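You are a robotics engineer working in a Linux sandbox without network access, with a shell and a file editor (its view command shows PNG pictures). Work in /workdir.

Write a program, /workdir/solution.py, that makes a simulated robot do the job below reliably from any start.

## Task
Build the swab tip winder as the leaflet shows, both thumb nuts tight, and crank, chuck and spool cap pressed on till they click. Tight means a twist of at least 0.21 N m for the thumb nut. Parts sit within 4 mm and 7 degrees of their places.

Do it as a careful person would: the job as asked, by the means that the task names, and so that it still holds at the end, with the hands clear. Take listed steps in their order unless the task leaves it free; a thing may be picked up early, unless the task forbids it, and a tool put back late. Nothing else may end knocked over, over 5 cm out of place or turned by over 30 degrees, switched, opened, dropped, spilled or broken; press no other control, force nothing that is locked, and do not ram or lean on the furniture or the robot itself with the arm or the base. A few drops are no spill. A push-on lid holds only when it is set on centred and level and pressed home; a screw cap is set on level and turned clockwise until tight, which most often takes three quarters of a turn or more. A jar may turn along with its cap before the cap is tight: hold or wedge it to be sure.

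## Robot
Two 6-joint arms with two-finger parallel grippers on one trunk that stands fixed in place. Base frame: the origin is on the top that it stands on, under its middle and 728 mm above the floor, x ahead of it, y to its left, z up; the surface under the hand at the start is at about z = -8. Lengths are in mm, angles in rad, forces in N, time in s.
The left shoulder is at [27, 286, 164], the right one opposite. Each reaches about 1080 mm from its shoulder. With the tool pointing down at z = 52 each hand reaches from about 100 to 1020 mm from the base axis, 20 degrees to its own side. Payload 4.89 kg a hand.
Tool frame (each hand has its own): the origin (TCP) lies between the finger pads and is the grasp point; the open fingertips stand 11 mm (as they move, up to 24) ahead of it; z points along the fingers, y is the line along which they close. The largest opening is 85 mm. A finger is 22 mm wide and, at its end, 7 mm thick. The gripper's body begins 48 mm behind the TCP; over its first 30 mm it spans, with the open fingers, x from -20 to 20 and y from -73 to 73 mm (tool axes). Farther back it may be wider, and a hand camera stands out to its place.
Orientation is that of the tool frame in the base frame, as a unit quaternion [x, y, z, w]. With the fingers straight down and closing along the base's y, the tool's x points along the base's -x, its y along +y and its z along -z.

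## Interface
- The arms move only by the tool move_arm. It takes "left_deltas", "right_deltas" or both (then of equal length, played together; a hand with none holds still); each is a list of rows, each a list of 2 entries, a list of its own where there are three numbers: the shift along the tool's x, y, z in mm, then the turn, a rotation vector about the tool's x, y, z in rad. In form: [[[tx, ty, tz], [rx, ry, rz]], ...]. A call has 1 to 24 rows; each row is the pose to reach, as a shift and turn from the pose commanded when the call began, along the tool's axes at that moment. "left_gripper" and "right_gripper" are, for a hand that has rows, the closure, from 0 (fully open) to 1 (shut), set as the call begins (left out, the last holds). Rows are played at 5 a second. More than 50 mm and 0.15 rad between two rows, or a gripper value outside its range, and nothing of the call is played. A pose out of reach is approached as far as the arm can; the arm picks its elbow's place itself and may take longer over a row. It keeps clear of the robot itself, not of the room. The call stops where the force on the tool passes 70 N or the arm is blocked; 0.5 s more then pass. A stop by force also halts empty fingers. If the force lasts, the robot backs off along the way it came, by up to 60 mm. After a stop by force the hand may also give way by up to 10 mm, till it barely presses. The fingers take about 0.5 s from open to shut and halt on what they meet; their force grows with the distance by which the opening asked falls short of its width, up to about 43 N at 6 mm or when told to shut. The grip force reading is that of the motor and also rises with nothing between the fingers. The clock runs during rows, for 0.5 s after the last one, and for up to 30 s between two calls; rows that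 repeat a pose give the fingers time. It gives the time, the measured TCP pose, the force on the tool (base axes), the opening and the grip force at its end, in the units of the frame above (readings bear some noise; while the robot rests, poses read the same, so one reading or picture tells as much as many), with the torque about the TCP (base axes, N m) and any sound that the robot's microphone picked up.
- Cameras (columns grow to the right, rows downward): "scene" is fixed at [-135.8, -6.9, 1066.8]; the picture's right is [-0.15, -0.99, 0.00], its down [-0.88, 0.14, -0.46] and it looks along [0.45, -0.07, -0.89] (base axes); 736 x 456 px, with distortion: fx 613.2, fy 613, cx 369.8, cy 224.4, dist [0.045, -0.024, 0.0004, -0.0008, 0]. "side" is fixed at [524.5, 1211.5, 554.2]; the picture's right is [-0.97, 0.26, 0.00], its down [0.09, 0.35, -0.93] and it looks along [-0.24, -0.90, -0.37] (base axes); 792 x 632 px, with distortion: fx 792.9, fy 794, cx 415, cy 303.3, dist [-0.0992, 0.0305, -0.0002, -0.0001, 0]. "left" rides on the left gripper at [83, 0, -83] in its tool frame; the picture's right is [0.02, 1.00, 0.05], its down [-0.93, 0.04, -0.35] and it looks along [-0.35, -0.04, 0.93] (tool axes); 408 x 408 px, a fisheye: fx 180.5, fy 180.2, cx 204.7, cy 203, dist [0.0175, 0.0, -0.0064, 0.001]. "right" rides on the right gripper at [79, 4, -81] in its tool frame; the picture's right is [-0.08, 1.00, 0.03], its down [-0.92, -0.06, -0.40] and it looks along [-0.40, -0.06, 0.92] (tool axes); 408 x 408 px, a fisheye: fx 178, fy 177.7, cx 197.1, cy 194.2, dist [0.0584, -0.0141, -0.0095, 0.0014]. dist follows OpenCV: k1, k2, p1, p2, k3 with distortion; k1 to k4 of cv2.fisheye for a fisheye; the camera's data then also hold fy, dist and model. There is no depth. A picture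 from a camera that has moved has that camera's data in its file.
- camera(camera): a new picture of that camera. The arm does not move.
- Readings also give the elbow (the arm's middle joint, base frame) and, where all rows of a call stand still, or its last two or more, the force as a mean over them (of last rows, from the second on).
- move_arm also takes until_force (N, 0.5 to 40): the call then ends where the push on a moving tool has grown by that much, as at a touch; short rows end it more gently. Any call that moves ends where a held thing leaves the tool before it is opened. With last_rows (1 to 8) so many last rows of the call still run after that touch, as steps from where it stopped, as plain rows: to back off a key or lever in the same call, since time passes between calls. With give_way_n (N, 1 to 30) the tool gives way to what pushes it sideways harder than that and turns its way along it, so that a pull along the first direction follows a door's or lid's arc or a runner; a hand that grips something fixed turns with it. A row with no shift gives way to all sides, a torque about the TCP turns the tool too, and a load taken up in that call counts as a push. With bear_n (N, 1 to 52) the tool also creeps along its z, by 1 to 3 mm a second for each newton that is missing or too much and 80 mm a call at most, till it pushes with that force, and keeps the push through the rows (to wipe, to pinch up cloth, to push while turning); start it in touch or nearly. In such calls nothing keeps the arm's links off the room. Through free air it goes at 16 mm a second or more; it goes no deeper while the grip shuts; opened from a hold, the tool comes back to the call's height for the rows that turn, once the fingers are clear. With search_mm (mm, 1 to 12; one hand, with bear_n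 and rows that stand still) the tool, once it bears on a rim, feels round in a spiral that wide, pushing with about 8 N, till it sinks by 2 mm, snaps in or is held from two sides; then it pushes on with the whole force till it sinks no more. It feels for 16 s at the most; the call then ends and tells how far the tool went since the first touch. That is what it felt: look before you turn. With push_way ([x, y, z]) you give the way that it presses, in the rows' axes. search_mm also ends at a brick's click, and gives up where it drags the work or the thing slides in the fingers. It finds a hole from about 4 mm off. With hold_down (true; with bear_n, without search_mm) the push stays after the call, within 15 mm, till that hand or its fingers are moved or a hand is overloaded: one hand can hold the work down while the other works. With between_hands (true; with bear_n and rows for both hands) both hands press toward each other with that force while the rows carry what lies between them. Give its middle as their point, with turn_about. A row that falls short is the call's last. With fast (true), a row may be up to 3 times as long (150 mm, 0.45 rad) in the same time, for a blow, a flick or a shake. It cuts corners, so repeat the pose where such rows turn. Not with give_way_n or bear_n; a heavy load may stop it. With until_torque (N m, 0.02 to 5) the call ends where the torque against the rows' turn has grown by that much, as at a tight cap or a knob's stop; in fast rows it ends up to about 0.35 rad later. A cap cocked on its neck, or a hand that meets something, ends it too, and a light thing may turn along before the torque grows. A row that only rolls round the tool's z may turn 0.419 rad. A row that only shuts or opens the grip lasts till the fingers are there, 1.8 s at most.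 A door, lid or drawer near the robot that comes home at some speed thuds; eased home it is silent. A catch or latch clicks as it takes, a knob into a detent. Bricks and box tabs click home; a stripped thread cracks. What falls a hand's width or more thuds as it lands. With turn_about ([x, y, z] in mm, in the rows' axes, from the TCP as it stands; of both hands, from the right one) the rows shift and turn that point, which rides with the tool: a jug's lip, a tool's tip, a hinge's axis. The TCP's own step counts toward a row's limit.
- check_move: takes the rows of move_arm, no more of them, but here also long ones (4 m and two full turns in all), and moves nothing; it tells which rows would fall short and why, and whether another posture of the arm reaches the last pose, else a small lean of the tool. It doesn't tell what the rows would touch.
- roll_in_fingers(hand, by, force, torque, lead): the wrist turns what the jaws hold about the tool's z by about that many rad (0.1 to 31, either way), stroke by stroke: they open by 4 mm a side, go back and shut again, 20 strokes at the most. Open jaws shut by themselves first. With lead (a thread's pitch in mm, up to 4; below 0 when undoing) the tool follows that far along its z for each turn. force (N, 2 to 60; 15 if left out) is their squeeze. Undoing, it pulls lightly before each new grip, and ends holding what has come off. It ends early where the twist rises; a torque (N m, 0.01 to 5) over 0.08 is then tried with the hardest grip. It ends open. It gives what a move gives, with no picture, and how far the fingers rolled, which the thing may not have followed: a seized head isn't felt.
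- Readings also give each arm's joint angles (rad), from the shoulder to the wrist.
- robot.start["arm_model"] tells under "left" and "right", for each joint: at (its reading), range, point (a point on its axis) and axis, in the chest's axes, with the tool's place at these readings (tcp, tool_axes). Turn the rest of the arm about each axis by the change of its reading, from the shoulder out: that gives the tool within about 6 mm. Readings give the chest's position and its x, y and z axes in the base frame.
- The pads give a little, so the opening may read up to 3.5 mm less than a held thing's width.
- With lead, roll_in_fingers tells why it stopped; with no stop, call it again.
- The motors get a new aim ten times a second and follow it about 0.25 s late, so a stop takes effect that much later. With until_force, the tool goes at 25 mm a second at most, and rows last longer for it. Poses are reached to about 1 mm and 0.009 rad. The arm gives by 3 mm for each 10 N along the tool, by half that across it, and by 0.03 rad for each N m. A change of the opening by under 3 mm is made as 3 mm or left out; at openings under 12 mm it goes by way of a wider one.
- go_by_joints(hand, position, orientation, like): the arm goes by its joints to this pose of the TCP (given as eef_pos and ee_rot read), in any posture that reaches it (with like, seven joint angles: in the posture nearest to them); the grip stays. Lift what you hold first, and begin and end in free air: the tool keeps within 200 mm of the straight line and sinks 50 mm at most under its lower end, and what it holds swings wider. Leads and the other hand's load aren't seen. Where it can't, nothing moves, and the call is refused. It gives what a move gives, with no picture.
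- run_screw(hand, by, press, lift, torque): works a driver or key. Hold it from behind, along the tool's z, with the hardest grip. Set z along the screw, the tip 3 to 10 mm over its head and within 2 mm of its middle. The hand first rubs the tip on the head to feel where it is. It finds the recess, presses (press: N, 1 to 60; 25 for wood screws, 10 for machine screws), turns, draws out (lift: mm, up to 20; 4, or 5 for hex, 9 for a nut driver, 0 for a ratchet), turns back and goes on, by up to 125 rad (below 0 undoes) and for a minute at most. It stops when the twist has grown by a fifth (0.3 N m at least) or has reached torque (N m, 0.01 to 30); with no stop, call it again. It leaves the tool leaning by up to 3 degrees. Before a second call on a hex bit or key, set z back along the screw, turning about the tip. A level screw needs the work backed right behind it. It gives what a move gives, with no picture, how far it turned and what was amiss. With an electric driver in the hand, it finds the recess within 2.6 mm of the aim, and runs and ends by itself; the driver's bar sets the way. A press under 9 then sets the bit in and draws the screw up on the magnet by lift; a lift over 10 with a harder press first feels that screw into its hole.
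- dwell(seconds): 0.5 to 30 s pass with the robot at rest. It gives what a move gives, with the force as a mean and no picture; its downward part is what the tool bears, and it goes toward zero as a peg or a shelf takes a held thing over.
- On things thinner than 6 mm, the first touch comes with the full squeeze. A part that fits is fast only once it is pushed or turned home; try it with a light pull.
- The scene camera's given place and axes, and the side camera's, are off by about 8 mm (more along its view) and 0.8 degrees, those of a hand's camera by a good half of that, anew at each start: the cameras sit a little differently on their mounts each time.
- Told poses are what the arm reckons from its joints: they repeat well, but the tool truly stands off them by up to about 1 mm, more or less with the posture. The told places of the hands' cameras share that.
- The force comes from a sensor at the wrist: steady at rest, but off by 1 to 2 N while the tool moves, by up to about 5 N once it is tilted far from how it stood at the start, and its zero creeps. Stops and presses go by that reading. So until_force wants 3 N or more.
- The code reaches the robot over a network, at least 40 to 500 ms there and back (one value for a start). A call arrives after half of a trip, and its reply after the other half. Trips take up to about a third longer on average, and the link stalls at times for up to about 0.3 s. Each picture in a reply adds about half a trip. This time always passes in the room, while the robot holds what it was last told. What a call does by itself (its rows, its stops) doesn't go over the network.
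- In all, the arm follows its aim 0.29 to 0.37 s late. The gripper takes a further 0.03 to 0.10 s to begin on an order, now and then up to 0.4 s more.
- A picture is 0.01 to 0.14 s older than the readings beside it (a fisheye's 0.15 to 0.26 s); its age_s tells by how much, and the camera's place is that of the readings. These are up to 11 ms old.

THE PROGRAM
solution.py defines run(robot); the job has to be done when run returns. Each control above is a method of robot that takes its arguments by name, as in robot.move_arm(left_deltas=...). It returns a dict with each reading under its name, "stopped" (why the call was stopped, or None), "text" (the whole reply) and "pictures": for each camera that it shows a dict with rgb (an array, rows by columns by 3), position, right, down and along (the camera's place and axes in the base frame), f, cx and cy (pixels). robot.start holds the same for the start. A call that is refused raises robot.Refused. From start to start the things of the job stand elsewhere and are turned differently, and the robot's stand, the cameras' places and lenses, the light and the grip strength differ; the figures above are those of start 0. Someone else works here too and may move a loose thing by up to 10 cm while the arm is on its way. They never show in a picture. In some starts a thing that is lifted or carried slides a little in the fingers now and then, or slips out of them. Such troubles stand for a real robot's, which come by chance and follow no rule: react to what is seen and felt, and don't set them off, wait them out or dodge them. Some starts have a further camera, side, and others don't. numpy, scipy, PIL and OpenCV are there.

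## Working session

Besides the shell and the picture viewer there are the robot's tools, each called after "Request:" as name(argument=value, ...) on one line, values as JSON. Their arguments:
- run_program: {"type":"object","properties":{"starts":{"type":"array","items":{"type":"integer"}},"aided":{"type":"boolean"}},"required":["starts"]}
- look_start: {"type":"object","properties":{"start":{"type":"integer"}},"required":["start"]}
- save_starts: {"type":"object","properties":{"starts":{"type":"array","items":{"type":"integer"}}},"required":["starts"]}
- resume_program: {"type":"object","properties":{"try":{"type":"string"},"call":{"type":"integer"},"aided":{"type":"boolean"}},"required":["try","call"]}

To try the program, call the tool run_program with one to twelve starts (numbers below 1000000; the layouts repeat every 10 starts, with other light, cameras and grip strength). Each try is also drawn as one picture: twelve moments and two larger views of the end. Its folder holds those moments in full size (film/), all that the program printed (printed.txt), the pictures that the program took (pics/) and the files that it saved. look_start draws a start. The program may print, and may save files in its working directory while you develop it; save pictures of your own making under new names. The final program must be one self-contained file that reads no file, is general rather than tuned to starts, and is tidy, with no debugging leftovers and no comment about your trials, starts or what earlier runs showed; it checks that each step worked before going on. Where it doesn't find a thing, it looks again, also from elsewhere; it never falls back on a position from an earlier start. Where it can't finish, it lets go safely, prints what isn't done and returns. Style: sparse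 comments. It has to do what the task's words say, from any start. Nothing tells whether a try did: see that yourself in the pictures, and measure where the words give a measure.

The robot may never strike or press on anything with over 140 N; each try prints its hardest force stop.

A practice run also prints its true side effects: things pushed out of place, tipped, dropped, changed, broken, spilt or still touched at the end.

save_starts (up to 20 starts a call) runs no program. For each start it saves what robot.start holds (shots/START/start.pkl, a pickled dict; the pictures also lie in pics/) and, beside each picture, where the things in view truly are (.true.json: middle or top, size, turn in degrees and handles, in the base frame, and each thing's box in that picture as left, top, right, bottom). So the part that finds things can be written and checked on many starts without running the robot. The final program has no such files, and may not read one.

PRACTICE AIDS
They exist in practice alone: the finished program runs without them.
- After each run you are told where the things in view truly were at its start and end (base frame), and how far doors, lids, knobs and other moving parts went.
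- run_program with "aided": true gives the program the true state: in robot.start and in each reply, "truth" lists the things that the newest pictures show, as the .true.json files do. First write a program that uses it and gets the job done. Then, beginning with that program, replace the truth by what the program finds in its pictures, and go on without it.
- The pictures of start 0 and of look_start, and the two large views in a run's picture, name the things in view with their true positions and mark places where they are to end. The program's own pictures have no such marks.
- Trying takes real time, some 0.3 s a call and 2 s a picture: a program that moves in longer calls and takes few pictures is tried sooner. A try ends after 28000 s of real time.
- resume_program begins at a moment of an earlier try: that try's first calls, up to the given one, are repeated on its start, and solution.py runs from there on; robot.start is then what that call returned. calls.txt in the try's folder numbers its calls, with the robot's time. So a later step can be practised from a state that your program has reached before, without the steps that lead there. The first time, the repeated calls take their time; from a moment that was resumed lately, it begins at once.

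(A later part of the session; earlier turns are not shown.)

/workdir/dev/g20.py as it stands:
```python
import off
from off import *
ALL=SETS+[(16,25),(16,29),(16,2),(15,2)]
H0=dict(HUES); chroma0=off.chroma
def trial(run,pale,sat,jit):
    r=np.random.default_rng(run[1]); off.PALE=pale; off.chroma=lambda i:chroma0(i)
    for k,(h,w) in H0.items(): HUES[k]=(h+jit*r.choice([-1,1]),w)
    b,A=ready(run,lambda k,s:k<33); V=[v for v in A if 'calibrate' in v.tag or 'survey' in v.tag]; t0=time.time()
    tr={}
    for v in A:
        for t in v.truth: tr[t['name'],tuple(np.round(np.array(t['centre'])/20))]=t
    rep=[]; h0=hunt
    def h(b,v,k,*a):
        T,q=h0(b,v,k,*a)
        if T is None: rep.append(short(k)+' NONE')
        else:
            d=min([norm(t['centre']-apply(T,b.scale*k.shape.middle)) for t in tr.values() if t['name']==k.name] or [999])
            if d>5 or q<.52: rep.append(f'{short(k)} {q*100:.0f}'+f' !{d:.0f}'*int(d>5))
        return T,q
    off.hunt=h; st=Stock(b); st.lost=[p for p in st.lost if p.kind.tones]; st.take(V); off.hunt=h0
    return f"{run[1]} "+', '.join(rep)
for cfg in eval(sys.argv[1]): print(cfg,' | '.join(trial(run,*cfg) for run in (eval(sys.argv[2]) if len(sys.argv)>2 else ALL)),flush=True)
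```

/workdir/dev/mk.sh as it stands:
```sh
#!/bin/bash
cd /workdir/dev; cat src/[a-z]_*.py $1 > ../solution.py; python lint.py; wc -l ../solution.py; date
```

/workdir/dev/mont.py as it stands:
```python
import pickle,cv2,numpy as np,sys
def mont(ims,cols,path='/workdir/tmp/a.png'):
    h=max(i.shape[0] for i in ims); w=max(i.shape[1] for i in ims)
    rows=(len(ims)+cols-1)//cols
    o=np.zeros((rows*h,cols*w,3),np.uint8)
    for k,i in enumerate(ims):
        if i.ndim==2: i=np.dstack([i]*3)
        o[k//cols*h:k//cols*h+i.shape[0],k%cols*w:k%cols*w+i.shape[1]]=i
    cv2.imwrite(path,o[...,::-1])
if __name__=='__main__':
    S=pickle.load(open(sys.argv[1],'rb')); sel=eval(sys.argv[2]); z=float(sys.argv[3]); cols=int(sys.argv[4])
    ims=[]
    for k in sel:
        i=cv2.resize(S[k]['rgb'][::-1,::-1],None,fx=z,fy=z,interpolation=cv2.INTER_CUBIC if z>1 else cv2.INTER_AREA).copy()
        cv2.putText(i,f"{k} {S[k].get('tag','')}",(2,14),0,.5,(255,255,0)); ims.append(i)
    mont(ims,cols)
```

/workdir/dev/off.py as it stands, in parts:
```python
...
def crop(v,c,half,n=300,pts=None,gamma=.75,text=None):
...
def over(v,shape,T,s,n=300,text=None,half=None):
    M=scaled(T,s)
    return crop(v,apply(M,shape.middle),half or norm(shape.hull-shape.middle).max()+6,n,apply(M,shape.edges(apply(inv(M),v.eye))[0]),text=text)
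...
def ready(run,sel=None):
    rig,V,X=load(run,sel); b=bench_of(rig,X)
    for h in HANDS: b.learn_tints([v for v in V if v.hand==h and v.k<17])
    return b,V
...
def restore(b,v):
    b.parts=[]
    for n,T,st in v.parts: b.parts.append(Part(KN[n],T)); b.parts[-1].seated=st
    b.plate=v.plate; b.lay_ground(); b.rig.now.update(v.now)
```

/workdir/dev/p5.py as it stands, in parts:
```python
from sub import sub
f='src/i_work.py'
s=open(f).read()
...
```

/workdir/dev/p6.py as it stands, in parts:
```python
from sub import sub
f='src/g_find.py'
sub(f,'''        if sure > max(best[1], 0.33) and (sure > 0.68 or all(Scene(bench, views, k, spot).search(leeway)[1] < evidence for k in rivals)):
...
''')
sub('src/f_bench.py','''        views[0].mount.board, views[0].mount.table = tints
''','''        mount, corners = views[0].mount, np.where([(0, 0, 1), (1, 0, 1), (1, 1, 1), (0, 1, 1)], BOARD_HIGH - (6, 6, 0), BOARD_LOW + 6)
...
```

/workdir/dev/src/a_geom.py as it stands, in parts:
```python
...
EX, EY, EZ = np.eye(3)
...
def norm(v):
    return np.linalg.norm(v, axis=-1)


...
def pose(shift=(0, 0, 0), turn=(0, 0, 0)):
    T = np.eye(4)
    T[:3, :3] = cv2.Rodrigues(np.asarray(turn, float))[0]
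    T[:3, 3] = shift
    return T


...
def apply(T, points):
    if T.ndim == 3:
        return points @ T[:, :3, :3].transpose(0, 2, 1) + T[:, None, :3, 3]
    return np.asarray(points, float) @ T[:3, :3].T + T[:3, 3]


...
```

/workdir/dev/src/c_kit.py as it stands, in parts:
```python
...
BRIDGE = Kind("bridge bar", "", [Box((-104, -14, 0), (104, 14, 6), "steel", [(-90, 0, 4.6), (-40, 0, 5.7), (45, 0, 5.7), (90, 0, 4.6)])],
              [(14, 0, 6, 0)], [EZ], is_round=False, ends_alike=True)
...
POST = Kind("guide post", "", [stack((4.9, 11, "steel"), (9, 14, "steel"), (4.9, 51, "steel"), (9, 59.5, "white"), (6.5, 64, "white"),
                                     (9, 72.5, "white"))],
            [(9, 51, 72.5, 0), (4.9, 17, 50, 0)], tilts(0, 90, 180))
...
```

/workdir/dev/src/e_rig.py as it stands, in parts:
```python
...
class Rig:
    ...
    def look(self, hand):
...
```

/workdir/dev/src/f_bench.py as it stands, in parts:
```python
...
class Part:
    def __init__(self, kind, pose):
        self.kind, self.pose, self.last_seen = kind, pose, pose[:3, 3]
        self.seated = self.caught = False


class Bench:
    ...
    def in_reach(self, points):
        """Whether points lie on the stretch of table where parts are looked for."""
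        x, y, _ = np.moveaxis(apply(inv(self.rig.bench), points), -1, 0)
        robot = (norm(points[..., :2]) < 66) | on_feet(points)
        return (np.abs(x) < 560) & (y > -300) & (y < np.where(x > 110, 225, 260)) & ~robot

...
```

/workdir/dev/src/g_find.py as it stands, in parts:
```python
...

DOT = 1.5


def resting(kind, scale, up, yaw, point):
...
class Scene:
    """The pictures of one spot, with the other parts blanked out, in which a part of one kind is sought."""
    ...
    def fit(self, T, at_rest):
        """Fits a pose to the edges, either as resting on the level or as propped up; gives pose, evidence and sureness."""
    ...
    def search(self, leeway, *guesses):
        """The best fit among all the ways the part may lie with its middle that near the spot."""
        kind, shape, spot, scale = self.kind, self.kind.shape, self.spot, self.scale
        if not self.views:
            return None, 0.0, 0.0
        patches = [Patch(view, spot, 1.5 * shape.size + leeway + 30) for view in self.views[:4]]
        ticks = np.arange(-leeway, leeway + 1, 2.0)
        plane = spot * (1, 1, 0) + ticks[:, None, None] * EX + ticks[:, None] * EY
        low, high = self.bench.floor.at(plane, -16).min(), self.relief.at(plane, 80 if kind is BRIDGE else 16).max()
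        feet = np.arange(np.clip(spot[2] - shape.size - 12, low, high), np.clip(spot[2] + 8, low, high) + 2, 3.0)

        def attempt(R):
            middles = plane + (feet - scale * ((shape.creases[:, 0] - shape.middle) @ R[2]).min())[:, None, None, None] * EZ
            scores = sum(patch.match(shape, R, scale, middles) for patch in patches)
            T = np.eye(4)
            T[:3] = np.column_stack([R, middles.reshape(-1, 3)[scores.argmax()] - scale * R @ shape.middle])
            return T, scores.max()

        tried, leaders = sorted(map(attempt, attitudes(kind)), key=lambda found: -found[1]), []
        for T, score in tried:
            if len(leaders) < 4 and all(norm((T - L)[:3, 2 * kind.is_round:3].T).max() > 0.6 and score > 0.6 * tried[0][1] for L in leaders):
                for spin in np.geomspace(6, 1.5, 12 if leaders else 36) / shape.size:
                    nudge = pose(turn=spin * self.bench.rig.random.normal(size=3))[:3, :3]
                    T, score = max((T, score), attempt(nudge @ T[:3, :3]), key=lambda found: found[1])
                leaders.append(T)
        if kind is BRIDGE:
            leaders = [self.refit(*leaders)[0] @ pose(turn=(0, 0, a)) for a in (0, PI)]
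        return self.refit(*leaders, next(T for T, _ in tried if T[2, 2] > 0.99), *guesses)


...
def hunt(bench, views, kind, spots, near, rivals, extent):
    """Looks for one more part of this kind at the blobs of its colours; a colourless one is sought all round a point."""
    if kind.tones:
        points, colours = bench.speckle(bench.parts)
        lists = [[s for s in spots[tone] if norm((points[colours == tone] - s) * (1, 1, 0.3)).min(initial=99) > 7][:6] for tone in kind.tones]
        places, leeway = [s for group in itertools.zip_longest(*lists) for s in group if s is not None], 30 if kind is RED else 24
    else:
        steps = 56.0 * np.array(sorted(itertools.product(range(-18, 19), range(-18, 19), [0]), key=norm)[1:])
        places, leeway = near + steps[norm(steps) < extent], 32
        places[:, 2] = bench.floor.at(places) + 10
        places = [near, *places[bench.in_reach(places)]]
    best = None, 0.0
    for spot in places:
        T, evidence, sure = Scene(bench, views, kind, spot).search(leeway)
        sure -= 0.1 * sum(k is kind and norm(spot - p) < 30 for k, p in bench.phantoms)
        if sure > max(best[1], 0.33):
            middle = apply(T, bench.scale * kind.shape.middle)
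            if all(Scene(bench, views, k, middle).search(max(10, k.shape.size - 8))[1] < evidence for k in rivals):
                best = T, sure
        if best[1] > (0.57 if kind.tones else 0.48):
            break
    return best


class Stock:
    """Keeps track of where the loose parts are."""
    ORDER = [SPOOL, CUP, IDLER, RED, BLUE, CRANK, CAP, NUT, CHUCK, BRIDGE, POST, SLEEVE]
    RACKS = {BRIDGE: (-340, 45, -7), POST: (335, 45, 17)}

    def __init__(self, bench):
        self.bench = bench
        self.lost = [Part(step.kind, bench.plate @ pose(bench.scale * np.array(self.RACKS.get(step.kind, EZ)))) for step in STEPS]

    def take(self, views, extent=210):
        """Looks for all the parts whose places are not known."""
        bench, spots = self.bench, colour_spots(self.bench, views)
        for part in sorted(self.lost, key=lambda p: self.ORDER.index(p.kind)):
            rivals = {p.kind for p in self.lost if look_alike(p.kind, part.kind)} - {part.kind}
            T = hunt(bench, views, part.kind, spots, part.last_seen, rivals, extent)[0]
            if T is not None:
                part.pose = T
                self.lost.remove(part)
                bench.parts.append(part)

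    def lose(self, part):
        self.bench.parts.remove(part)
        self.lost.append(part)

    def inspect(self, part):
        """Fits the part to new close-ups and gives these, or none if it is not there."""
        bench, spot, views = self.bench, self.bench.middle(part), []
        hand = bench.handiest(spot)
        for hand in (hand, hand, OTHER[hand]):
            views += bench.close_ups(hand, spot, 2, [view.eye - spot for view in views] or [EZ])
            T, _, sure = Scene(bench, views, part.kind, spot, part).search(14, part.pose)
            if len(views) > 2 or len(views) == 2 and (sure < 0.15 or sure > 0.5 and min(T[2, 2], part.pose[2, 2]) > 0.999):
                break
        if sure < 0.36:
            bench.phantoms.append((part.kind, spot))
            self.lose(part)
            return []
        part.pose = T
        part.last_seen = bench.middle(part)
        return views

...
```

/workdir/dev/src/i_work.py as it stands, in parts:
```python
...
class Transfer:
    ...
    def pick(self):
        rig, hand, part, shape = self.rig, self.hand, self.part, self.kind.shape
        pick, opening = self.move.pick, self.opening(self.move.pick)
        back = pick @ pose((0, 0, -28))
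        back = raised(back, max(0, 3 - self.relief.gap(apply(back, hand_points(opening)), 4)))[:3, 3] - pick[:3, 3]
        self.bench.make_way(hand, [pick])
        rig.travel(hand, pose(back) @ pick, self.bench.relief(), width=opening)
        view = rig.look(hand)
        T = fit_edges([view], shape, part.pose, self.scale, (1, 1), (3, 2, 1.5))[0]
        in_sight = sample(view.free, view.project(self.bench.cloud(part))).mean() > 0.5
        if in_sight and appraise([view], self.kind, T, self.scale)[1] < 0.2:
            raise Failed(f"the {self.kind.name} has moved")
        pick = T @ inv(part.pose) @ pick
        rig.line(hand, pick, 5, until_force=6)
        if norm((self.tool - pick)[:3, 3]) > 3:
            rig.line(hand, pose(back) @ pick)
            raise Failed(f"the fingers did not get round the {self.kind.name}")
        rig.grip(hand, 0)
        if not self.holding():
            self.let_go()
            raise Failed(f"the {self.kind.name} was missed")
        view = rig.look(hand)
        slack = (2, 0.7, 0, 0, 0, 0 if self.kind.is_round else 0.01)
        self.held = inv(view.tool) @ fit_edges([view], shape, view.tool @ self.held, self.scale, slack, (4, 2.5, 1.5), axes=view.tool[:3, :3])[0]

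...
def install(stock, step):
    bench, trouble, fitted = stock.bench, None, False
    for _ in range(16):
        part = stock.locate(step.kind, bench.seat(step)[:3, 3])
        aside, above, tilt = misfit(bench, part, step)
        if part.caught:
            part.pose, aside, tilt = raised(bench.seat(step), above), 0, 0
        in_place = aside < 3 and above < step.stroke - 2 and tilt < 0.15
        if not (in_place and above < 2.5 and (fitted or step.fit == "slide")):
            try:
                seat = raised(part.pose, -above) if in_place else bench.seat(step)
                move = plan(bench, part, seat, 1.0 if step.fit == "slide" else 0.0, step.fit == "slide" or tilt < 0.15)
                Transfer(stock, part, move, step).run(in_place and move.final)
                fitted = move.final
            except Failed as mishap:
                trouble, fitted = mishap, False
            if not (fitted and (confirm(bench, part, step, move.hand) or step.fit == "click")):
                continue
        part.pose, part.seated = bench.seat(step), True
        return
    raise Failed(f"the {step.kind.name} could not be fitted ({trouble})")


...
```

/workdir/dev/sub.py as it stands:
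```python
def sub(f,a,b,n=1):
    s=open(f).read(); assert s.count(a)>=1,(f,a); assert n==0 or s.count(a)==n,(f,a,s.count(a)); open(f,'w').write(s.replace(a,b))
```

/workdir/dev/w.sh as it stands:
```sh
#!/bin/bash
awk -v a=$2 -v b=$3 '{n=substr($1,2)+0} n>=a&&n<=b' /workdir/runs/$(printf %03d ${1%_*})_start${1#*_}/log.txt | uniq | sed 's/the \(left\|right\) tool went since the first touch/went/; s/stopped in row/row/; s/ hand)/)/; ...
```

Request:
run_program(starts=[0,1,2,3,6,25,29], aided=true)

```text
start 0: the program ran to its end; ended at 1414 s after 734 calls; force stops 0; side effects: none; picture: runs/018_start0/film.png
truly, at the start (base frame, mm): large red wheel middle [342.0, 198.0, 32.0], turned -13.0 degrees; yellow idler wheel middle [349.0, 20.0, 11.0], turned -39.0 degrees; small blue wheel middle [144.0, 310.0, 21.0], turned 9.0 degrees; spacer sleeve middle [424.0, 248.0, 14.0], turned 37.0 degrees; spacer sleeve middle [265.0, 440.0, 2.0], turned -149.0 degrees; bridge bar middle [328.0, 369.0, 17.0], turned 165.0 degrees; cotton spool middle [347.0, -175.0, 23.0], turned -160.0 degrees; guide post middle [255.0, -272.0, 41.0], turned 11.0 degrees; wetting cup middle [147.0, -168.0, 20.0], turned -99.0 degrees; thumb nut middle [216.0, -167.0, 10.0], turned 61.0 degrees; thumb nut middle [390.0, -82.0, 10.0], turned -112.0 degrees; hand crank middle [319.0, -334.0, 9.0], turned -125.0 degrees; brass chuck middle [132.0, -241.0, 12.0], turned -6.0 degrees; orange spool cap middle [140.0, -115.0, 10.0], turned 69.0 degrees; tip winder leaflet middle [492.0, -374.0, 124.0], turned -96.0 degrees; small orange t-shirt middle [592.0, 37.0, 23.0], its own corners (two of the hem, then the upper outer ends) [[513.0, 39.0, -7.0], [586.0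, 41.0, -7.0], [630.0, -67.0, -7.0], [546.0, 118.0, -7.0]], the middle of its top edge [673.0, 4.0, -3.0], 21% lying open
truly, at the end (base frame, mm): large red wheel middle [226.0, 95.0, 43.0], turned 95.0 degrees; yellow idler wheel middle [221.0, 47.0, 32.0], turned -1.0 degrees; small blue wheel middle [218.0, 14.0, 43.0], turned 153.0 degrees; spacer sleeve middle [231.0, 143.0, 35.0], turned -121.0 degrees; spacer sleeve middle [214.0, -28.0, 35.0], turned 83.0 degrees; bridge bar middle [222.0, 58.0, 48.0], turned -96.0 degrees; cotton spool middle [284.0, 93.0, 44.0], turned -82.0 degrees; guide post middle [277.0, 23.0, 48.0], turned 95.0 degrees; wetting cup middle [269.0, -35.0, 30.0], turned -44.0 degrees; thumb nut middle [213.0, -28.0, 57.0], turned 62.0 degrees; thumb nut middle [231.0, 143.0, 57.0], turned 104.0 degrees; hand crank middle [228.0, 109.0, 81.0], turned -97.0 degrees; brass chuck middle [218.0, 14.0, 76.0], turned 132.0 degrees; orange spool cap middle [285.0, 94.0, 73.0], turned -26.0 degrees
#314 t=487   FAILED in travel : the right hand was stopped on its way
#398 t=738   FAILED in tighten : the thumb nut did not come tight
done 14 sim 1414 wall 1674 cpu 77 MB 314

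start 1: the program ran to its end; ended at 1677 s after 790 calls; force stops 0; side effects: none; picture: runs/018_start1/film.png
truly, at the start (base frame, mm): large red wheel middle [49.0, 139.0, 11.0], turned 142.0 degrees; yellow idler wheel middle [199.0, 115.0, 12.0], turned -15.0 degrees; small blue wheel middle [133.0, 214.0, 36.0], turned 154.0 degrees; spacer sleeve middle [296.0, 239.0, 15.0], turned 20.0 degrees; spacer sleeve middle [189.0, 353.0, 3.0], turned 36.0 degrees; bridge bar middle [208.0, 295.0, 18.0], turned -172.0 degrees; cotton spool middle [409.0, -332.0, 24.0], turned -137.0 degrees; guide post middle [304.0, -333.0, 41.0], turned -98.0 degrees; wetting cup middle [216.0, -243.0, 21.0], turned -26.0 degrees; thumb nut middle [103.0, -277.0, 0.0], turned -109.0 degrees; thumb nut middle [278.0, -300.0, 11.0], turned -55.0 degrees; hand crank middle [281.0, -210.0, 13.0], turned 82.0 degrees; brass chuck middle [201.0, -301.0, 13.0], turned 139.0 degrees; orange spool cap middle [366.0, -152.0, 11.0], turned 164.0 degrees; tip winder leaflet middle [564.0, -319.0, 126.0], turned -79.0 degrees; small orange t-shirt middle [549.0, 49.0, 25.0], its own corners (two of the hem, then the upper outer ends) [[472.0, 30.0, -5.0], [541.0, 51.0, -6.0], [612.0, -41.0, -6.0], [483.0, 115.0, -6.0]], the middle of its top edge [635.0, 39.0, -2.0], 21% lying open
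truly, at the end (base frame, mm): large red wheel middle [183.0, 9.0, 43.0], turned 10.0 degrees; yellow idler wheel middle [191.0, -38.0, 32.0], turned -30.0 degrees; small blue wheel middle [196.0, -70.0, 43.0], turned 138.0 degrees; spacer sleeve middle [177.0, 55.0, 35.0], turned -117.0 degrees; spacer sleeve middle [203.0, -112.0, 35.0], turned -27.0 degrees; bridge bar middle [189.0, -28.0, 48.0], turned -81.0 degrees; cotton spool middle [240.0, 22.0, 45.0], turned -61.0 degrees; guide post middle [250.0, -47.0, 49.0], turned -14.0 degrees; wetting cup middle [257.0, -103.0, 31.0], turned 42.0 degrees; thumb nut middle [176.0, 55.0, 58.0], turned 98.0 degrees; thumb nut middle [202.0, -112.0, 58.0], turned 148.0 degrees; hand crank middle [181.0, 23.0, 81.0], turned -81.0 degrees; brass chuck middle [196.0, -70.0, 76.0], turned 162.0 degrees; orange spool cap middle [239.0, 22.0, 73.0], turned -64.0 degrees; tip winder leaflet middle [564.0, -319.0, 126.0], turned -79.0 degrees
done 14 sim 1677 wall 1800 cpu 105 MB 308

start 2: the program ran to its end; ended at 1433 s after 681 calls; force stops 0; side effects: none; picture: runs/018_start2/film.png
truly, at the start (base frame, mm): large red wheel middle [113.0, 85.0, 19.0], turned 133.0 degrees; yellow idler wheel middle [299.0, 144.0, 9.0], turned -27.0 degrees; small blue wheel middle [188.0, 205.0, 30.0], turned 20.0 degrees; spacer sleeve middle [212.0, 331.0, 1.0], turned 170.0 degrees; spacer sleeve middle [101.0, 227.0, 12.0], turned 19.0 degrees; bridge bar middle [226.0, 269.0, 16.0], turned -165.0 degrees; cotton spool middle [445.0, -192.0, 21.0], turned 99.0 degrees; guide post middle [377.0, -342.0, 38.0], turned -76.0 degrees; wetting cup middle [229.0, -240.0, 18.0], turned -108.0 degrees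; thumb nut middle [313.0, -311.0, 8.0], turned 125.0 degrees; thumb nut middle [456.0, -293.0, 8.0], turned 170.0 degrees; hand crank middle [293.0, -200.0, 10.0], turned 25.0 degrees; brass chuck middle [209.0, -339.0, -1.0], turned -47.0 degrees; orange spool cap middle [273.0, -399.0, 9.0], turned 75.0 degrees; small orange t-shirt middle [587.0, 59.0, 22.0], its own corners (two of the hem, then the upper outer ends) [[511.0, 33.0, -8.0], [579.0, 60.0, -8.0], [658.0, -26.0, -9.0], [515.0, 119.0, -9.0]], the middle of its top edge [674.0, 56.0, -5.0], 21% lying open; tip winder leaflet middle [657.0, -334.0, 123.0], turned -74.0 degrees
truly, at the end (base frame, mm): large red wheel middle [227.0, -15.0, 40.0], turned -169.0 degrees; yellow idler wheel middle [237.0, -61.0, 29.0], turned -118.0 degrees; small blue wheel middle [245.0, -93.0, 40.0], turned 111.0 degrees; spacer sleeve middle [255.0, -133.0, 32.0], turned 173.0 degrees; spacer sleeve middle [216.0, 30.0, 32.0], turned -148.0 degrees; bridge bar middle [236.0, -52.0, 45.0], turned -77.0 degrees; cotton spool middle [281.0, 2.0, 42.0], turned 102.0 degrees; guide post middle [297.0, -66.0, 46.0], turned 42.0 degrees; wetting cup middle [308.0, -120.0, 28.0], turned -166.0 degrees; thumb nut middle [216.0, 30.0, 55.0], turned -131.0 degrees; thumb nut middle [255.0, -133.0, 55.0], turned -51.0 degrees; hand crank middle [223.0, -2.0, 77.0], turned -72.0 degrees; brass chuck middle [245.0, -93.0, 72.0], turned -117.0 degrees; orange spool cap middle [281.0, 2.0, 70.0], turned -47.0 degrees; tip winder leaflet middle [657.0, -334.0, 123.0], turned -74.0 degrees
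#632 t=1346   confirm False 0.67 [4.1 0.1 0. ] crank at [222.8  -2.   77. ] tilt 0 TRUE d=[0.2 0.  0. ] tilt 0 [shot 132]
done 14 sim 1433 wall 1704 cpu 70 MB 304

start 3: the program ran to its end; ended at 1558 s after 802 calls; force stops 0; side effects: none; picture: runs/018_start3/film.png
truly, at the start (base frame, mm): large red wheel middle [226.0, 159.0, 33.0], turned -35.0 degrees; yellow idler wheel middle [278.0, 18.0, 11.0], turned -179.0 degrees; small blue wheel middle [1.0, 127.0, 22.0], turned 14.0 degrees; spacer sleeve middle [124.0, 297.0, 3.0], turned 126.0 degrees; spacer sleeve middle [167.0, 307.0, 3.0], turned -127.0 degrees; bridge bar middle [149.0, 245.0, 18.0], turned -164.0 degrees; cotton spool middle [397.0, -228.0, 24.0], turned 165.0 degrees; guide post middle [308.0, -383.0, 42.0], turned -87.0 degrees; wetting cup middle [116.0, -302.0, 10.0], turned 53.0 degrees; thumb nut middle [196.0, -277.0, 11.0], turned -86.0 degrees; thumb nut middle [364.0, -369.0, 11.0], turned 61.0 degrees; hand crank middle [253.0, -297.0, 13.0], turned 110.0 degrees; brass chuck middle [176.0, -372.0, 12.0], turned -163.0 degrees; orange spool cap middle [184.0, -434.0, 11.0], turned -31.0 degrees; small orange t-shirt middle [513.0, 28.0, 24.0], its own corners (two of the hem, then the upper outer ends) [[438.0, 2.0, -6.0], [505.0, 29.0, -6.0], [585.0, -56.0, -7.0], [441.0, 87.0, -7.0]], the middle of its top edge [600.0, 26.0, -3.0], 21% lying open; cream assembly board middle [229.0, -77.0, 5.0], turned -75.0 degrees
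truly, at the end (base frame, mm): large red wheel middle [153.0, -46.0, 44.0], turned -170.0 degrees; yellow idler wheel middle [164.0, -93.0, 33.0], turned -142.0 degrees; spacer sleeve middle [142.0, 0.0, 35.0], turned -11.0 degrees; spacer sleeve middle [182.0, -167.0, 35.0], turned 10.0 degrees; bridge bar middle [161.0, -84.0, 49.0], turned -77.0 degrees; cotton spool middle [208.0, -28.0, 45.0], turned -82.0 degrees; guide post middle [225.0, -98.0, 49.0], turned -159.0 degrees; wetting cup middle [237.0, -154.0, 31.0], turned -53.0 degrees; thumb nut middle [142.0, 0.0, 58.0], turned 12.0 degrees; thumb nut middle [182.0, -167.0, 58.0], turned 96.0 degrees; hand crank middle [150.0, -32.0, 82.0], turned -77.0 degrees; brass chuck middle [172.0, -125.0, 76.0], turned 28.0 degrees; orange spool cap middle [209.0, -28.0, 74.0], turned 138.0 degrees; tip winder leaflet middle [589.0, -353.0, 125.0], turned -73.0 degrees
done 14 sim 1558 wall 1839 cpu 93 MB 311

start 6: the program ran to its end; ended at 1514 s after 702 calls; force stops 0; side effects: none; picture: runs/018_start6/film.png
truly, at the start (base frame, mm): large red wheel middle [73.0, 102.0, 11.0], turned 100.0 degrees; yellow idler wheel middle [254.0, 136.0, 11.0], turned 3.0 degrees; small blue wheel middle [118.0, 163.0, 33.0], turned -31.0 degrees; spacer sleeve middle [209.0, 194.0, 14.0], turned 34.0 degrees; spacer sleeve middle [232.0, 338.0, 2.0], turned -45.0 degrees; bridge bar middle [236.0, 281.0, 18.0], turned -179.0 degrees; cotton spool middle [374.0, -174.0, 24.0], turned -166.0 degrees; guide post middle [336.0, -382.0, 42.0], turned -81.0 degrees; wetting cup middle [191.0, -318.0, 21.0], turned -148.0 degrees; thumb nut middle [269.0, -267.0, 10.0], turned 67.0 degrees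; thumb nut middle [262.0, -204.0, 10.0], turned -26.0 degrees; hand crank middle [260.0, -435.0, 13.0], turned -85.0 degrees; brass chuck middle [146.0, -247.0, 0.0], turned -19.0 degrees; orange spool cap middle [222.0, -437.0, 11.0], turned -154.0 degrees; tip winder leaflet middle [607.0, -343.0, 124.0], turned -86.0 degrees; small orange t-shirt middle [578.0, 18.0, 23.0], its own corners (two of the hem, then the upper outer ends) [[501.0, -1.0, -7.0], [570.0, 19.0, -7.0], [641.0, -73.0, -8.0], [512.0, 84.0, -8.0]], the middle of its top edge [664.0, 7.0, -4.0], 21% lying open
truly, at the end (base frame, mm): large red wheel middle [209.0, -21.0, 44.0], turned 95.0 degrees; yellow idler wheel middle [217.0, -70.0, 33.0], turned 6.0 degrees; small blue wheel middle [222.0, -104.0, 44.0], turned 38.0 degrees; spacer sleeve middle [202.0, 28.0, 36.0], turned -17.0 degrees; spacer sleeve middle [228.0, -148.0, 36.0], turned 114.0 degrees; bridge bar middle [215.0, -61.0, 50.0], turned -81.0 degrees; cotton spool middle [374.0, -174.0, 24.0], turned -166.0 degrees; guide post middle [336.0, -382.0, 42.0], turned -81.0 degrees; wetting cup middle [286.0, -139.0, 31.0], turned -168.0 degrees; thumb nut middle [228.0, -148.0, 60.0], turned 162.0 degrees; thumb nut middle [201.0, 28.0, 60.0], turned -123.0 degrees; hand crank middle [260.0, -435.0, 13.0], turned -84.0 degrees; brass chuck middle [146.0, -247.0, 0.0], turned -19.0 degrees; orange spool cap middle [222.0, -437.0, 11.0], turned -154.0 degrees; tip winder leaflet middle [607.0, -343.0, 124.0], turned -86.0 degrees
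#503 t=1027   FAILED in plan : no way to take hold of the guide post
#519 t=1067   FAILED in plan : no way to take hold of the guide post
#535 t=1106   FAILED in plan : no way to take hold of the guide post
#551 t=1145   FAILED in plan : no way to take hold of the guide post
#567 t=1184   FAILED in plan : no way to take hold of the guide post
#583 t=1222   FAILED in plan : no way to take hold of the guide post
step too long post
done 9 sim 1514 wall 1804 cpu 308 MB 300

start 25: the program ran to its end; ended at 1650 s after 828 calls; force stops 0; side effects: none; picture: runs/018_start25/film.png
truly, at the start (base frame, mm): large red wheel middle [175.0, 103.0, 32.0], turned 156.0 degrees; yellow idler wheel middle [350.0, -41.0, 9.0], turned 74.0 degrees; small blue wheel middle [75.0, 60.0, 19.0], turned 92.0 degrees; spacer sleeve middle [242.0, 344.0, 0.0], turned -16.0 degrees; spacer sleeve middle [78.0, 212.0, 0.0], turned -39.0 degrees; bridge bar middle [225.0, 259.0, 15.0], turned -166.0 degrees; cotton spool middle [427.0, -232.0, 21.0], turned 170.0 degrees; guide post middle [347.0, -360.0, 38.0], turned -79.0 degrees; wetting cup middle [184.0, -335.0, 7.0], turned -24.0 degrees; thumb nut middle [284.0, -330.0, 8.0], turned 105.0 degrees; thumb nut middle [136.0, -232.0, -3.0], turned 163.0 degrees; hand crank middle [197.0, -434.0, -1.0], turned -34.0 degrees; brass chuck middle [272.0, -282.0, 10.0], turned -167.0 degrees; orange spool cap middle [414.0, -141.0, 8.0], turned 45.0 degrees; tip winder leaflet middle [631.0, -397.0, 123.0], turned -80.0 degrees; small orange t-shirt middle [577.0, 29.0, 22.0], its own corners (two of the hem, then the upper outer ends) [[500.0, 7.0, -8.0], [569.0, 31.0, -8.0], [644.0, -59.0, -9.0], [508.0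, 93.0, -9.0]], the middle of its top edge [664.0, 22.0, -5.0], 21% lying open
truly, at the end (base frame, mm): large red wheel middle [214.0, -26.0, 40.0], turned -75.0 degrees; yellow idler wheel middle [222.0, -71.0, 29.0], turned -141.0 degrees; small blue wheel middle [229.0, -103.0, 40.0], turned -173.0 degrees; spacer sleeve middle [236.0, -145.0, 32.0], turned 175.0 degrees; bridge bar middle [221.0, -63.0, 45.0], turned -79.0 degrees; cotton spool middle [268.0, -10.0, 41.0], turned 136.0 degrees; guide post middle [281.0, -79.0, 45.0], turned 138.0 degrees; wetting cup middle [290.0, -134.0, 27.0], turned -43.0 degrees; thumb nut middle [236.0, -144.0, 54.0], turned -55.0 degrees; thumb nut middle [205.0, 20.0, 54.0], turned -91.0 degrees; hand crank middle [211.0, -12.0, 77.0], turned -79.0 degrees; brass chuck middle [229.0, -103.0, 72.0], turned 88.0 degrees; orange spool cap middle [268.0, -10.0, 70.0], turned -48.0 degrees; shelf tray leaflet middle [562.0, 82.0, 963.0], turned -79.0 degrees; tip winder leaflet middle [631.0, -397.0, 123.0], turned -80.0 degrees
#649 t=1339   FAILED in travel : no clear way for the left hand
#674 t=1384   FAILED in travel : no clear way for the left hand
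done 14 sim 1650 wall 1887 cpu 109 MB 319

start 29: the program ran to its end; ended at 1844 s after 873 calls; force stops 0; side effects: none; picture: runs/018_start29/film.png
truly, at the start (base frame, mm): large red wheel middle [161.0, 121.0, 37.0], turned 82.0 degrees; yellow idler wheel middle [124.0, 26.0, 10.0], turned 15.0 degrees; small blue wheel middle [138.0, 196.0, 37.0], turned -176.0 degrees; spacer sleeve middle [166.0, 345.0, 1.0], turned 6.0 degrees; spacer sleeve middle [249.0, 336.0, 15.0], turned 146.0 degrees; bridge bar middle [205.0, 282.0, 19.0], turned -161.0 degrees; cotton spool middle [459.0, -207.0, 25.0], turned -68.0 degrees; guide post middle [365.0, -354.0, 43.0], turned -76.0 degrees; wetting cup middle [281.0, -352.0, 22.0], turned -84.0 degrees; thumb nut middle [164.0, -312.0, 0.0], turned -47.0 degrees; thumb nut middle [427.0, -384.0, 12.0], turned -135.0 degrees; hand crank middle [478.0, -346.0, 14.0], turned -109.0 degrees; brass chuck middle [229.0, -357.0, 13.0], turned -175.0 degrees; orange spool cap middle [226.0, -424.0, 0.0], turned -17.0 degrees; small orange t-shirt middle [572.0, 60.0, 25.0], its own corners (two of the hem, then the upper outer ends) [[497.0, 34.0, -5.0], [565.0, 61.0, -6.0], [644.0, -24.0, -6.0], [501.0, 120.0, -6.0]], the middle of its top edge [660.0, 57.0, -2.0], 21% lying open; tip winder leaflet middle [649.0, -358.0, 126.0], turned -74.0 degrees
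truly, at the end (base frame, mm): large red wheel middle [209.0, -12.0, 45.0], turned -23.0 degrees; yellow idler wheel middle [221.0, -59.0, 34.0], turned -135.0 degrees; small blue wheel middle [229.0, -92.0, 45.0], turned -109.0 degrees; spacer sleeve middle [239.0, -135.0, 37.0], turned -162.0 degrees; spacer sleeve middle [198.0, 35.0, 37.0], turned -28.0 degrees; bridge bar middle [219.0, -49.0, 50.0], turned -76.0 degrees; cotton spool middle [266.0, 7.0, 47.0], turned 161.0 degrees; guide post middle [283.0, -64.0, 51.0], turned 58.0 degrees; wetting cup middle [295.0, -120.0, 32.0], turned -64.0 degrees; thumb nut middle [198.0, 36.0, 60.0], turned 50.0 degrees; thumb nut middle [239.0, -135.0, 60.0], turned -100.0 degrees; hand crank middle [207.0, 3.0, 84.0], turned -79.0 degrees; brass chuck middle [229.0, -92.0, 79.0], turned -109.0 degrees; orange spool cap middle [266.0, 7.0, 76.0], turned -139.0 degrees; tip winder leaflet middle [649.0, -358.0, 126.0], turned -74.0 degrees
#166 t=263   FAILED in pick : the yellow idler wheel has moved
#180 t=292   inspect 0 0.00 idler at [123.7  25.8   9.9] tilt 33 TRUE d=[-82.7  44.2  -8.9] tilt 0 [shot 43]
done 14 sim 1844 wall 2064 cpu 119 MB 308
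```

```bash
cd /workdir/dev; ./w.sh 18_6 480 520 140; ./w.sh 18_0 385 425 170; ./w.sh 18_2 605 633 150; ./w.sh 18_25 630 675 200
```

```text
#483 t=993 plate True [0.9 0. ] -0.10 0.58
#483 t=993 confirm True 0.66 [0.4 0.3 0. ] cup at [ 285.5 -138.7 31.7] tilt 0 TRUE d=[ 0.5 -0.3 -0.7] tilt 0 [shot 100]
#483 t=993 == guide post
#503 t=1027 inspect 4 0.37 post at [ 542.6 -498. 1.1] tilt 90 TRUE d=[-206.6 116. 40.9] tilt 0 [shot 104]
#503 t=1027 FAILED in plan : no way to take hold of the guide post
#519 t=1067 inspect 4 0.43 post at [ 540.5 -483.5 0.4] tilt 90 TRUE d=[-204.5 101.5 41.6] tilt 0 [shot 108]
#519 t=1067 FAILED in plan : no way to take hold of the guide post

#387 t=594 pick [90] held [-0.9 0.1 0. ] [ 0. -0. 0.] w -0.5 nut at [391.1 -83.5 8.3] tilt 0 TRUE d=[-1.1 1.5 1.7] tilt 0 [shot 85]
#391 t=601 plate True [ 0.2 -3.2] 0.04 0.73
#391 t=601 watch True [96, 95, 96, 83, 72, 58, 62] held [-1.8 0.1 -0.8] [-0. 0. -0.] w -0.5 nut at [233. 142. 89.1] tilt 0 TRUE d=[3. 1. 2.9] tilt 1 [shot 86]
#393 t=604 until_force=5 | row 5 (left): touch
#394 t=605 until_force=5 | row 3 (left): touch
#395 t=612 bear_n=10 search_mm=3 | went: [-3.3, 1.4, -11.5] | row 3 (left): sank
#395 t=612 press 10 3 [-3.2 1.5 4.1] F [-0.2 0. 1. ]
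#395 t=612 sink [-3.2 1.5 4.1] F [-0.2 0. 1. ]
#396 t=673 roll_in_fingers by=25 force=20 torque=0.3 lead=1.19 | fingers rolled: 16.232 | strokes: 6
#397 t=737 roll_in_fingers by=25 force=20 torque=0.3 lead=1.19 | fingers rolled: 15.708 | strokes: 6
#398 t=738 FAILED in tighten : the thumb nut did not come tight
#406 t=749 inspect 2 0.77 nut at [231.2 141.5 57.2] tilt 0 TRUE d=[ 0.8 0.5 -0.2] tilt 0 [shot 88]
#406 t=749 plan left slant 0 w 28 final room [47.6 47.5]
#412 t=757 pick [85] held [-0.6 0.3 0. ] [ 0. -0. 0.] w 0.6 nut at [230.9 142.5 57.4] tilt 0 TRUE d=[ 0.1 -0.5 -0.4] tilt 0 [shot 90]
#413 t=758 until_force=4 | row 4 (left): touch
#415 t=772 roll_in_fingers by=25 force=20 torque=0.3 lead=1.19 | fingers rolled: 0.122 | strokes: 2 | stopped: the twist at the wrist rose to the torque asked for
#416 t=773 tighten [-2.1 3.2 21.4] F [-0.6 -0.1 0. ]
#424 t=784 plate True [-1.4 2.4] 0.59 0.78
#424 t=784 confirm True 0.81 [0.6 0.3 0. ] nut at [230.8 141.5 56.8] tilt 0 TRUE d=[0.2 0.5 0.2] tilt 0 [shot 92]
#424 t=784 == thumb nut

#608 t=1308 pick [76] held [-1. 0.1 -0. ] [-0. -0. 0.] w 0.1 crank at [ 399.4 -122.3 18.6] tilt 0 TRUE d=[-1.4 -0.7 1.4] tilt 0 [shot 129]
#612 t=1315 plate True [0.1 0.6] -0.37 0.59
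#612 t=1315 watch True [51, 51, 47, 40, 24, 31, 10] held [-0.2 -0.2 0.6] [-0. -0. 0.] w 0.1 crank at [222.6 -1.1 100.5] tilt 0 TRUE d=[-1.6 0.1 0.5] t
#614 t=1319 until_force=5 | row 8 (right): touch
#614 t=1319 sink [ 0.4 -0. 1.2] F [-0.8 -0.5 1.9]
#615 t=1322 press 20 [0.5 0.3 0.9] F [-2.5 -3.5 21.9]
#615 t=1322 let_go [0.5 0.3 0.9] F [-2.5 -3.5 21.9]
#621 t=1331 until_force=5 | row 10 (right): touch
#622 t=1334 bear_n=32 | heard: snap
#622 t=1334 press 32 [ 0.8 0.6 10.2] F [-3.1 -4.6 30.5]
#632 t=1346 plate True [ 1.1 -4.1] 0.34 0.63
#632 t=1346 confirm False 0.67 [4.1 0.1 0. ] crank at [222.8 -2. 77. ] tilt 0 TRUE d=[0.2 0. 0. ] tilt 0 [shot 132]
#632 t=1346 == orange spool cap

#642 t=1315 inspect 4 0.76 crank at [ 196.5 -432.3 -1.1] tilt 90 TRUE d=[ 0.5 -1.7 0.1] tilt 91 [shot 130]
#642 t=1315 plan left slant 90 w 20 stage room [11.9 47.2]
#647 t=1339 check_move | left hand would fall short: row 21, 22 (row 21: meet the robot's body; short by 4.0 mm and 0.017 rad; no clear posture reaches the last pose from here; it does with the tool t
#647 t=1339 Q [[1.157, -0.072, 1.25, 1.182, 1.557, -1.185], [0.091, -0.298, 0.946, 0.646, 1.569, -0.016]]
#648 t=1339 check_move | left hand would fall short: row 16, 17, 18 (row 16: meet the robot's body; short by 12.0 mm and 0.035 rad; no clear posture reaches the last pose from here; it does with the t
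#648 t=1339 Q [[1.157, -0.072, 1.25, 1.182, 1.557, -1.185], [0.091, -0.298, 0.946, 0.646, 1.569, -0.016]]
#649 t=1339 check_move | left hand would fall short: row 16, 17, 18 (row 16: meet the robot's body; short by 8.0 mm and 0.017 rad; no clear posture reaches the last pose from here; it does with the to
#649 t=1339 Q [[1.157, -0.072, 1.25, 1.182, 1.557, -1.185], [0.091, -0.298, 0.946, 0.646, 1.569, -0.016]]
#649 t=1339 FAILED in travel : no clear way for the left hand
#665 t=1364 inspect 4 0.74 crank at [ 196.4 -432.6 -0.9] tilt 90 TRUE d=[ 0.6 -1.4 -0.1] tilt 91 [shot 134]
#665 t=1364 plan left slant 90 w 20 stage room [ 7.9 47.2]
#672 t=1384 check_move | left hand would fall short: row 3, 4, 5, 6, 7, 8, 9 (row 3: meet the robot's body; short by 7.0 mm and 0.017 rad; no clear posture reaches the last pose from here; it does wit
#672 t=1384 Q [[1.201, 0.92, 0.466, 1.23, 1.529, 0.38], [1.297, -0.077, 0.344, 0.265, 1.569, -0.003]]
#673 t=1384 check_move | left hand would fall short: row 5, 6 (row 5: meet the robot's body; short by 35.0 mm and 0.035 rad; no clear posture reaches the last pose from here; it does with the tool tur
#673 t=1384 Q [[1.201, 0.92, 0.466, 1.23, 1.529, 0.38], [1.297, -0.077, 0.344, 0.265, 1.569, -0.003]]
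#674 t=1384 check_move | left hand would fall short: row 5, 6 (row 5: meet the robot's body; short by 35.0 mm and 0.035 rad; no clear posture reaches the last pose from here; it does with the tool tur
#674 t=1384 Q [[1.201, 0.92, 0.466, 1.23, 1.529, 0.38], [1.297, -0.077, 0.344, 0.265, 1.569, -0.003]]
#674 t=1384 FAILED in travel : no clear way for the left hand
```

```bash
cd /workdir/dev; export OMP_NUM_THREADS=1 OPENBLAS_NUM_THREADS=1; grep -h "post\|hunt bar" ../runs/018_start6/log.txt | head -5 | cut -c1-130; grep -h "hunt post\|inspect.* post" ../runs/01[5678]_*/log.txt | sed 's/.*hunt post.* \([0-9.]*\)$/h\1/; s/.*inspect . \([0-9.]*\).*/i\1/' | tr '\n' ' '; cat > t21.py <<'E'
from off import *
b,V=ready((18,6),lambda k,s:k<33 or k in(101,102))
restore(b,V[-1]); p=[p for p in b.parts if p.kind is POST][0]
t=[t for v in V for t in v.truth if t['name']==POST.name][0]; c=np.array(t['centre'])
T=pose(c-b.scale*POST.shape.middle)
I=[over(v,POST.shape,p.pose,b.scale,n=200,half=60) for v in V[-2:]]
sc=Scene(b,V[:31],POST,c,p)
near=apply(b.rig.bench,b.scale*np.array((335,45,17)))
print(near,c,sc.fit(T,True)[1:]); r=Scene(b,V[:31],POST,near,p).search(32); print(r[1:],r[0][:3,3],r[0][2,2])
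I+=[crop(v,c,60,200,gamma=1.5) for v in sc.views]
mont(I,7)
E
python t21.py
```

```text
#111 t=114   hunt bar at [235.3 280.9  19.4] tilt 0 TRUE d=[ 0.7  0.1 -1.4] tilt 0 [shot 29] 0.58
#111 t=114   hunt post at [ 539.  -504.7   -0.2] tilt 90 TRUE d=[-203.   122.7   42.2] tilt 0 [shot 29] 0.48
#483 t=993 == guide post
#503 t=1027   inspect 4 0.37 post at [ 542.6 -498.     1.1] tilt 90 TRUE d=[-206.6  116.    40.9] tilt 0 [shot 104]
#503 t=1027   FAILED in plan : no way to take hold of the guide post
h0.66 i0.60 h0.55 h0.57 i0.64 h0.60 h0.63 i0.68 h0.68 i0.67 h0.56 i0.61 h0.60 i0.70 h0.62 i0.64 h0.65 h0.52 h0.64 i0.64 i0.57 h0.60 h0.48 i0.54 i0.50 h0.56 i0.61 i0.52 i0.52 h0.63 i0.65 h0.50 h0.66 i0.65 i0.64 h0.65 i0.54 h0.57 i0.61 h0.57 i0.66 h0.57 i0.68 h0.45 i0.52 h0.63 i0.66 h0.48 i0.37 i0.43 i0.41 i0.44 i0.44 i0.43 i0.44 i0.42 i0.43 i0.41 i0.42 i0.41 i0.42 [ 334.67 -381.79   41.35] [ 336. -382.   42.] (np.float64(171.66548635815187), np.float64(0.47641532069104375))
(np.float64(171.39113554629034), np.float64(0.47602579988959476)) [ 335.46 -381.39    6.8 ] 1.0
```

View /workdir/tmp/a.png

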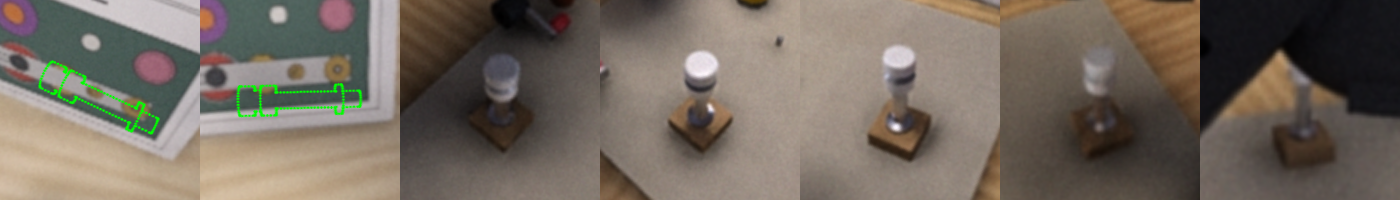

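```bash
cd /workdir/dev; export OMP_NUM_THREADS=1 OPENBLAS_NUM_THREADS=1; cat > p8.py <<'E'
from sub import sub
f='src/g_find.py'
sub(f,'''DOT = 1.5
''','''DOT = 1.5
RACKS = {BRIDGE: (-340, 45, -7), POST: (335, 45, 17)}
''')
sub(f,'''    RACKS = {BRIDGE: (-340, 45, -7), POST: (335, 45, 17)}
''','')
sub(f,'self.RACKS','RACKS')
sub(f,'''a colourless one is sought all round a point."""
''','''a colourless one in its rack and all round a point."""
    rack = apply(bench.rig.bench, bench.scale * np.array(RACKS.get(kind, -99 * EZ)))
''')
sub(f,'places = [near, *places[bench.in_reach(places)]]','places = [rack, *places[bench.in_reach(places)]]')
sub(f,'key=norm)[1:])','key=norm))')
sub(f,'''        sure -= 0.1 * sum(k is kind and norm(spot - p) < 30 for k, p in bench.phantoms)
        if sure > max(best[1], 0.33):
            middle = apply(T, bench.scale * kind.shape.middle)
            if all(Scene(bench, views, k, middle).search(max(10, k.shape.size - 8))[1] < evidence for k in rivals):
                best = T, sure
''','''        middle = apply(T, bench.scale * kind.shape.middle)
        sure += 0.12 * (norm(middle - rack) < 6) - 0.1 * sum(k is kind and norm(middle - p) < 30 for k, p in bench.phantoms)
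        if (sure > max(best[1], 0.33) and bench.in_reach(middle)
                and all(Scene(bench, views, k, middle).search(max(10, k.shape.size - 8))[1] < evidence for k in rivals)):
            best = T, sure
''')
sub(f,'''            return None, 0.0, 0.0
''','''            return pose(spot), 0.0, 0.0
''')
sub(f,'''    def inspect(self, part):''','''    def dismiss(self, part):
        self.bench.phantoms.append((part.kind, self.bench.middle(part)))
        self.lose(part)

    def inspect(self, part):''')
sub(f,'''            bench.phantoms.append((part.kind, spot))
            self.lose(part)
            return []
        part.pose = T
        part.last_seen = bench.middle(part)
''','''            self.dismiss(part)
            return []
        part.pose, part.doubtful = T, sure < 0.48
        if not part.doubtful:
            part.last_seen = bench.middle(part)
''')
sub(f,'''            T = hunt(bench, views, part.kind, spots, part.last_seen, rivals, extent)[0]
            if T is not None:
                part.pose = T
''','''            T, sure = hunt(bench, views, part.kind, spots, part.last_seen, rivals, extent)
            if T is not None:
                part.pose = T
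                part.last_seen = bench.middle(part) if sure > 0.55 else part.last_seen
''')
sub('src/f_bench.py','self.seated = self.caught = False','self.seated = self.caught = self.doubtful = False')
sub('src/f_bench.py','np.where(x > 110, 225, 260)','np.where(x > 110, 210, 260)')
f='src/i_work.py'
sub(f,'''                trouble, fitted = mishap, False
''','''                trouble, fitted = mishap, False
                if part.doubtful:
                    stock.dismiss(part)
''')
sub(f,'''        view = rig.look(hand)
        slack = (2, 0.7''','''        view, part.doubtful = rig.look(hand), False
        slack = (2, 0.7''')
E
python p8.py; ./mk.sh dbg.py; sed 's/st.lost=\[p for p in st.lost if p.kind.tones\]; //' g20.py > g21.py; python g21.py "[(0.125,1,0)]" "[(18,k) for k in (0,1,2,3,6,25,29)]+[(17,31)]"
```

```text
1895 ../solution.py
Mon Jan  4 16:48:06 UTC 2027
(0.125, 1, 0) 0  | 1  | 2  | 3  | 6  | 25  | 29 sleeve 49 | 31 
```

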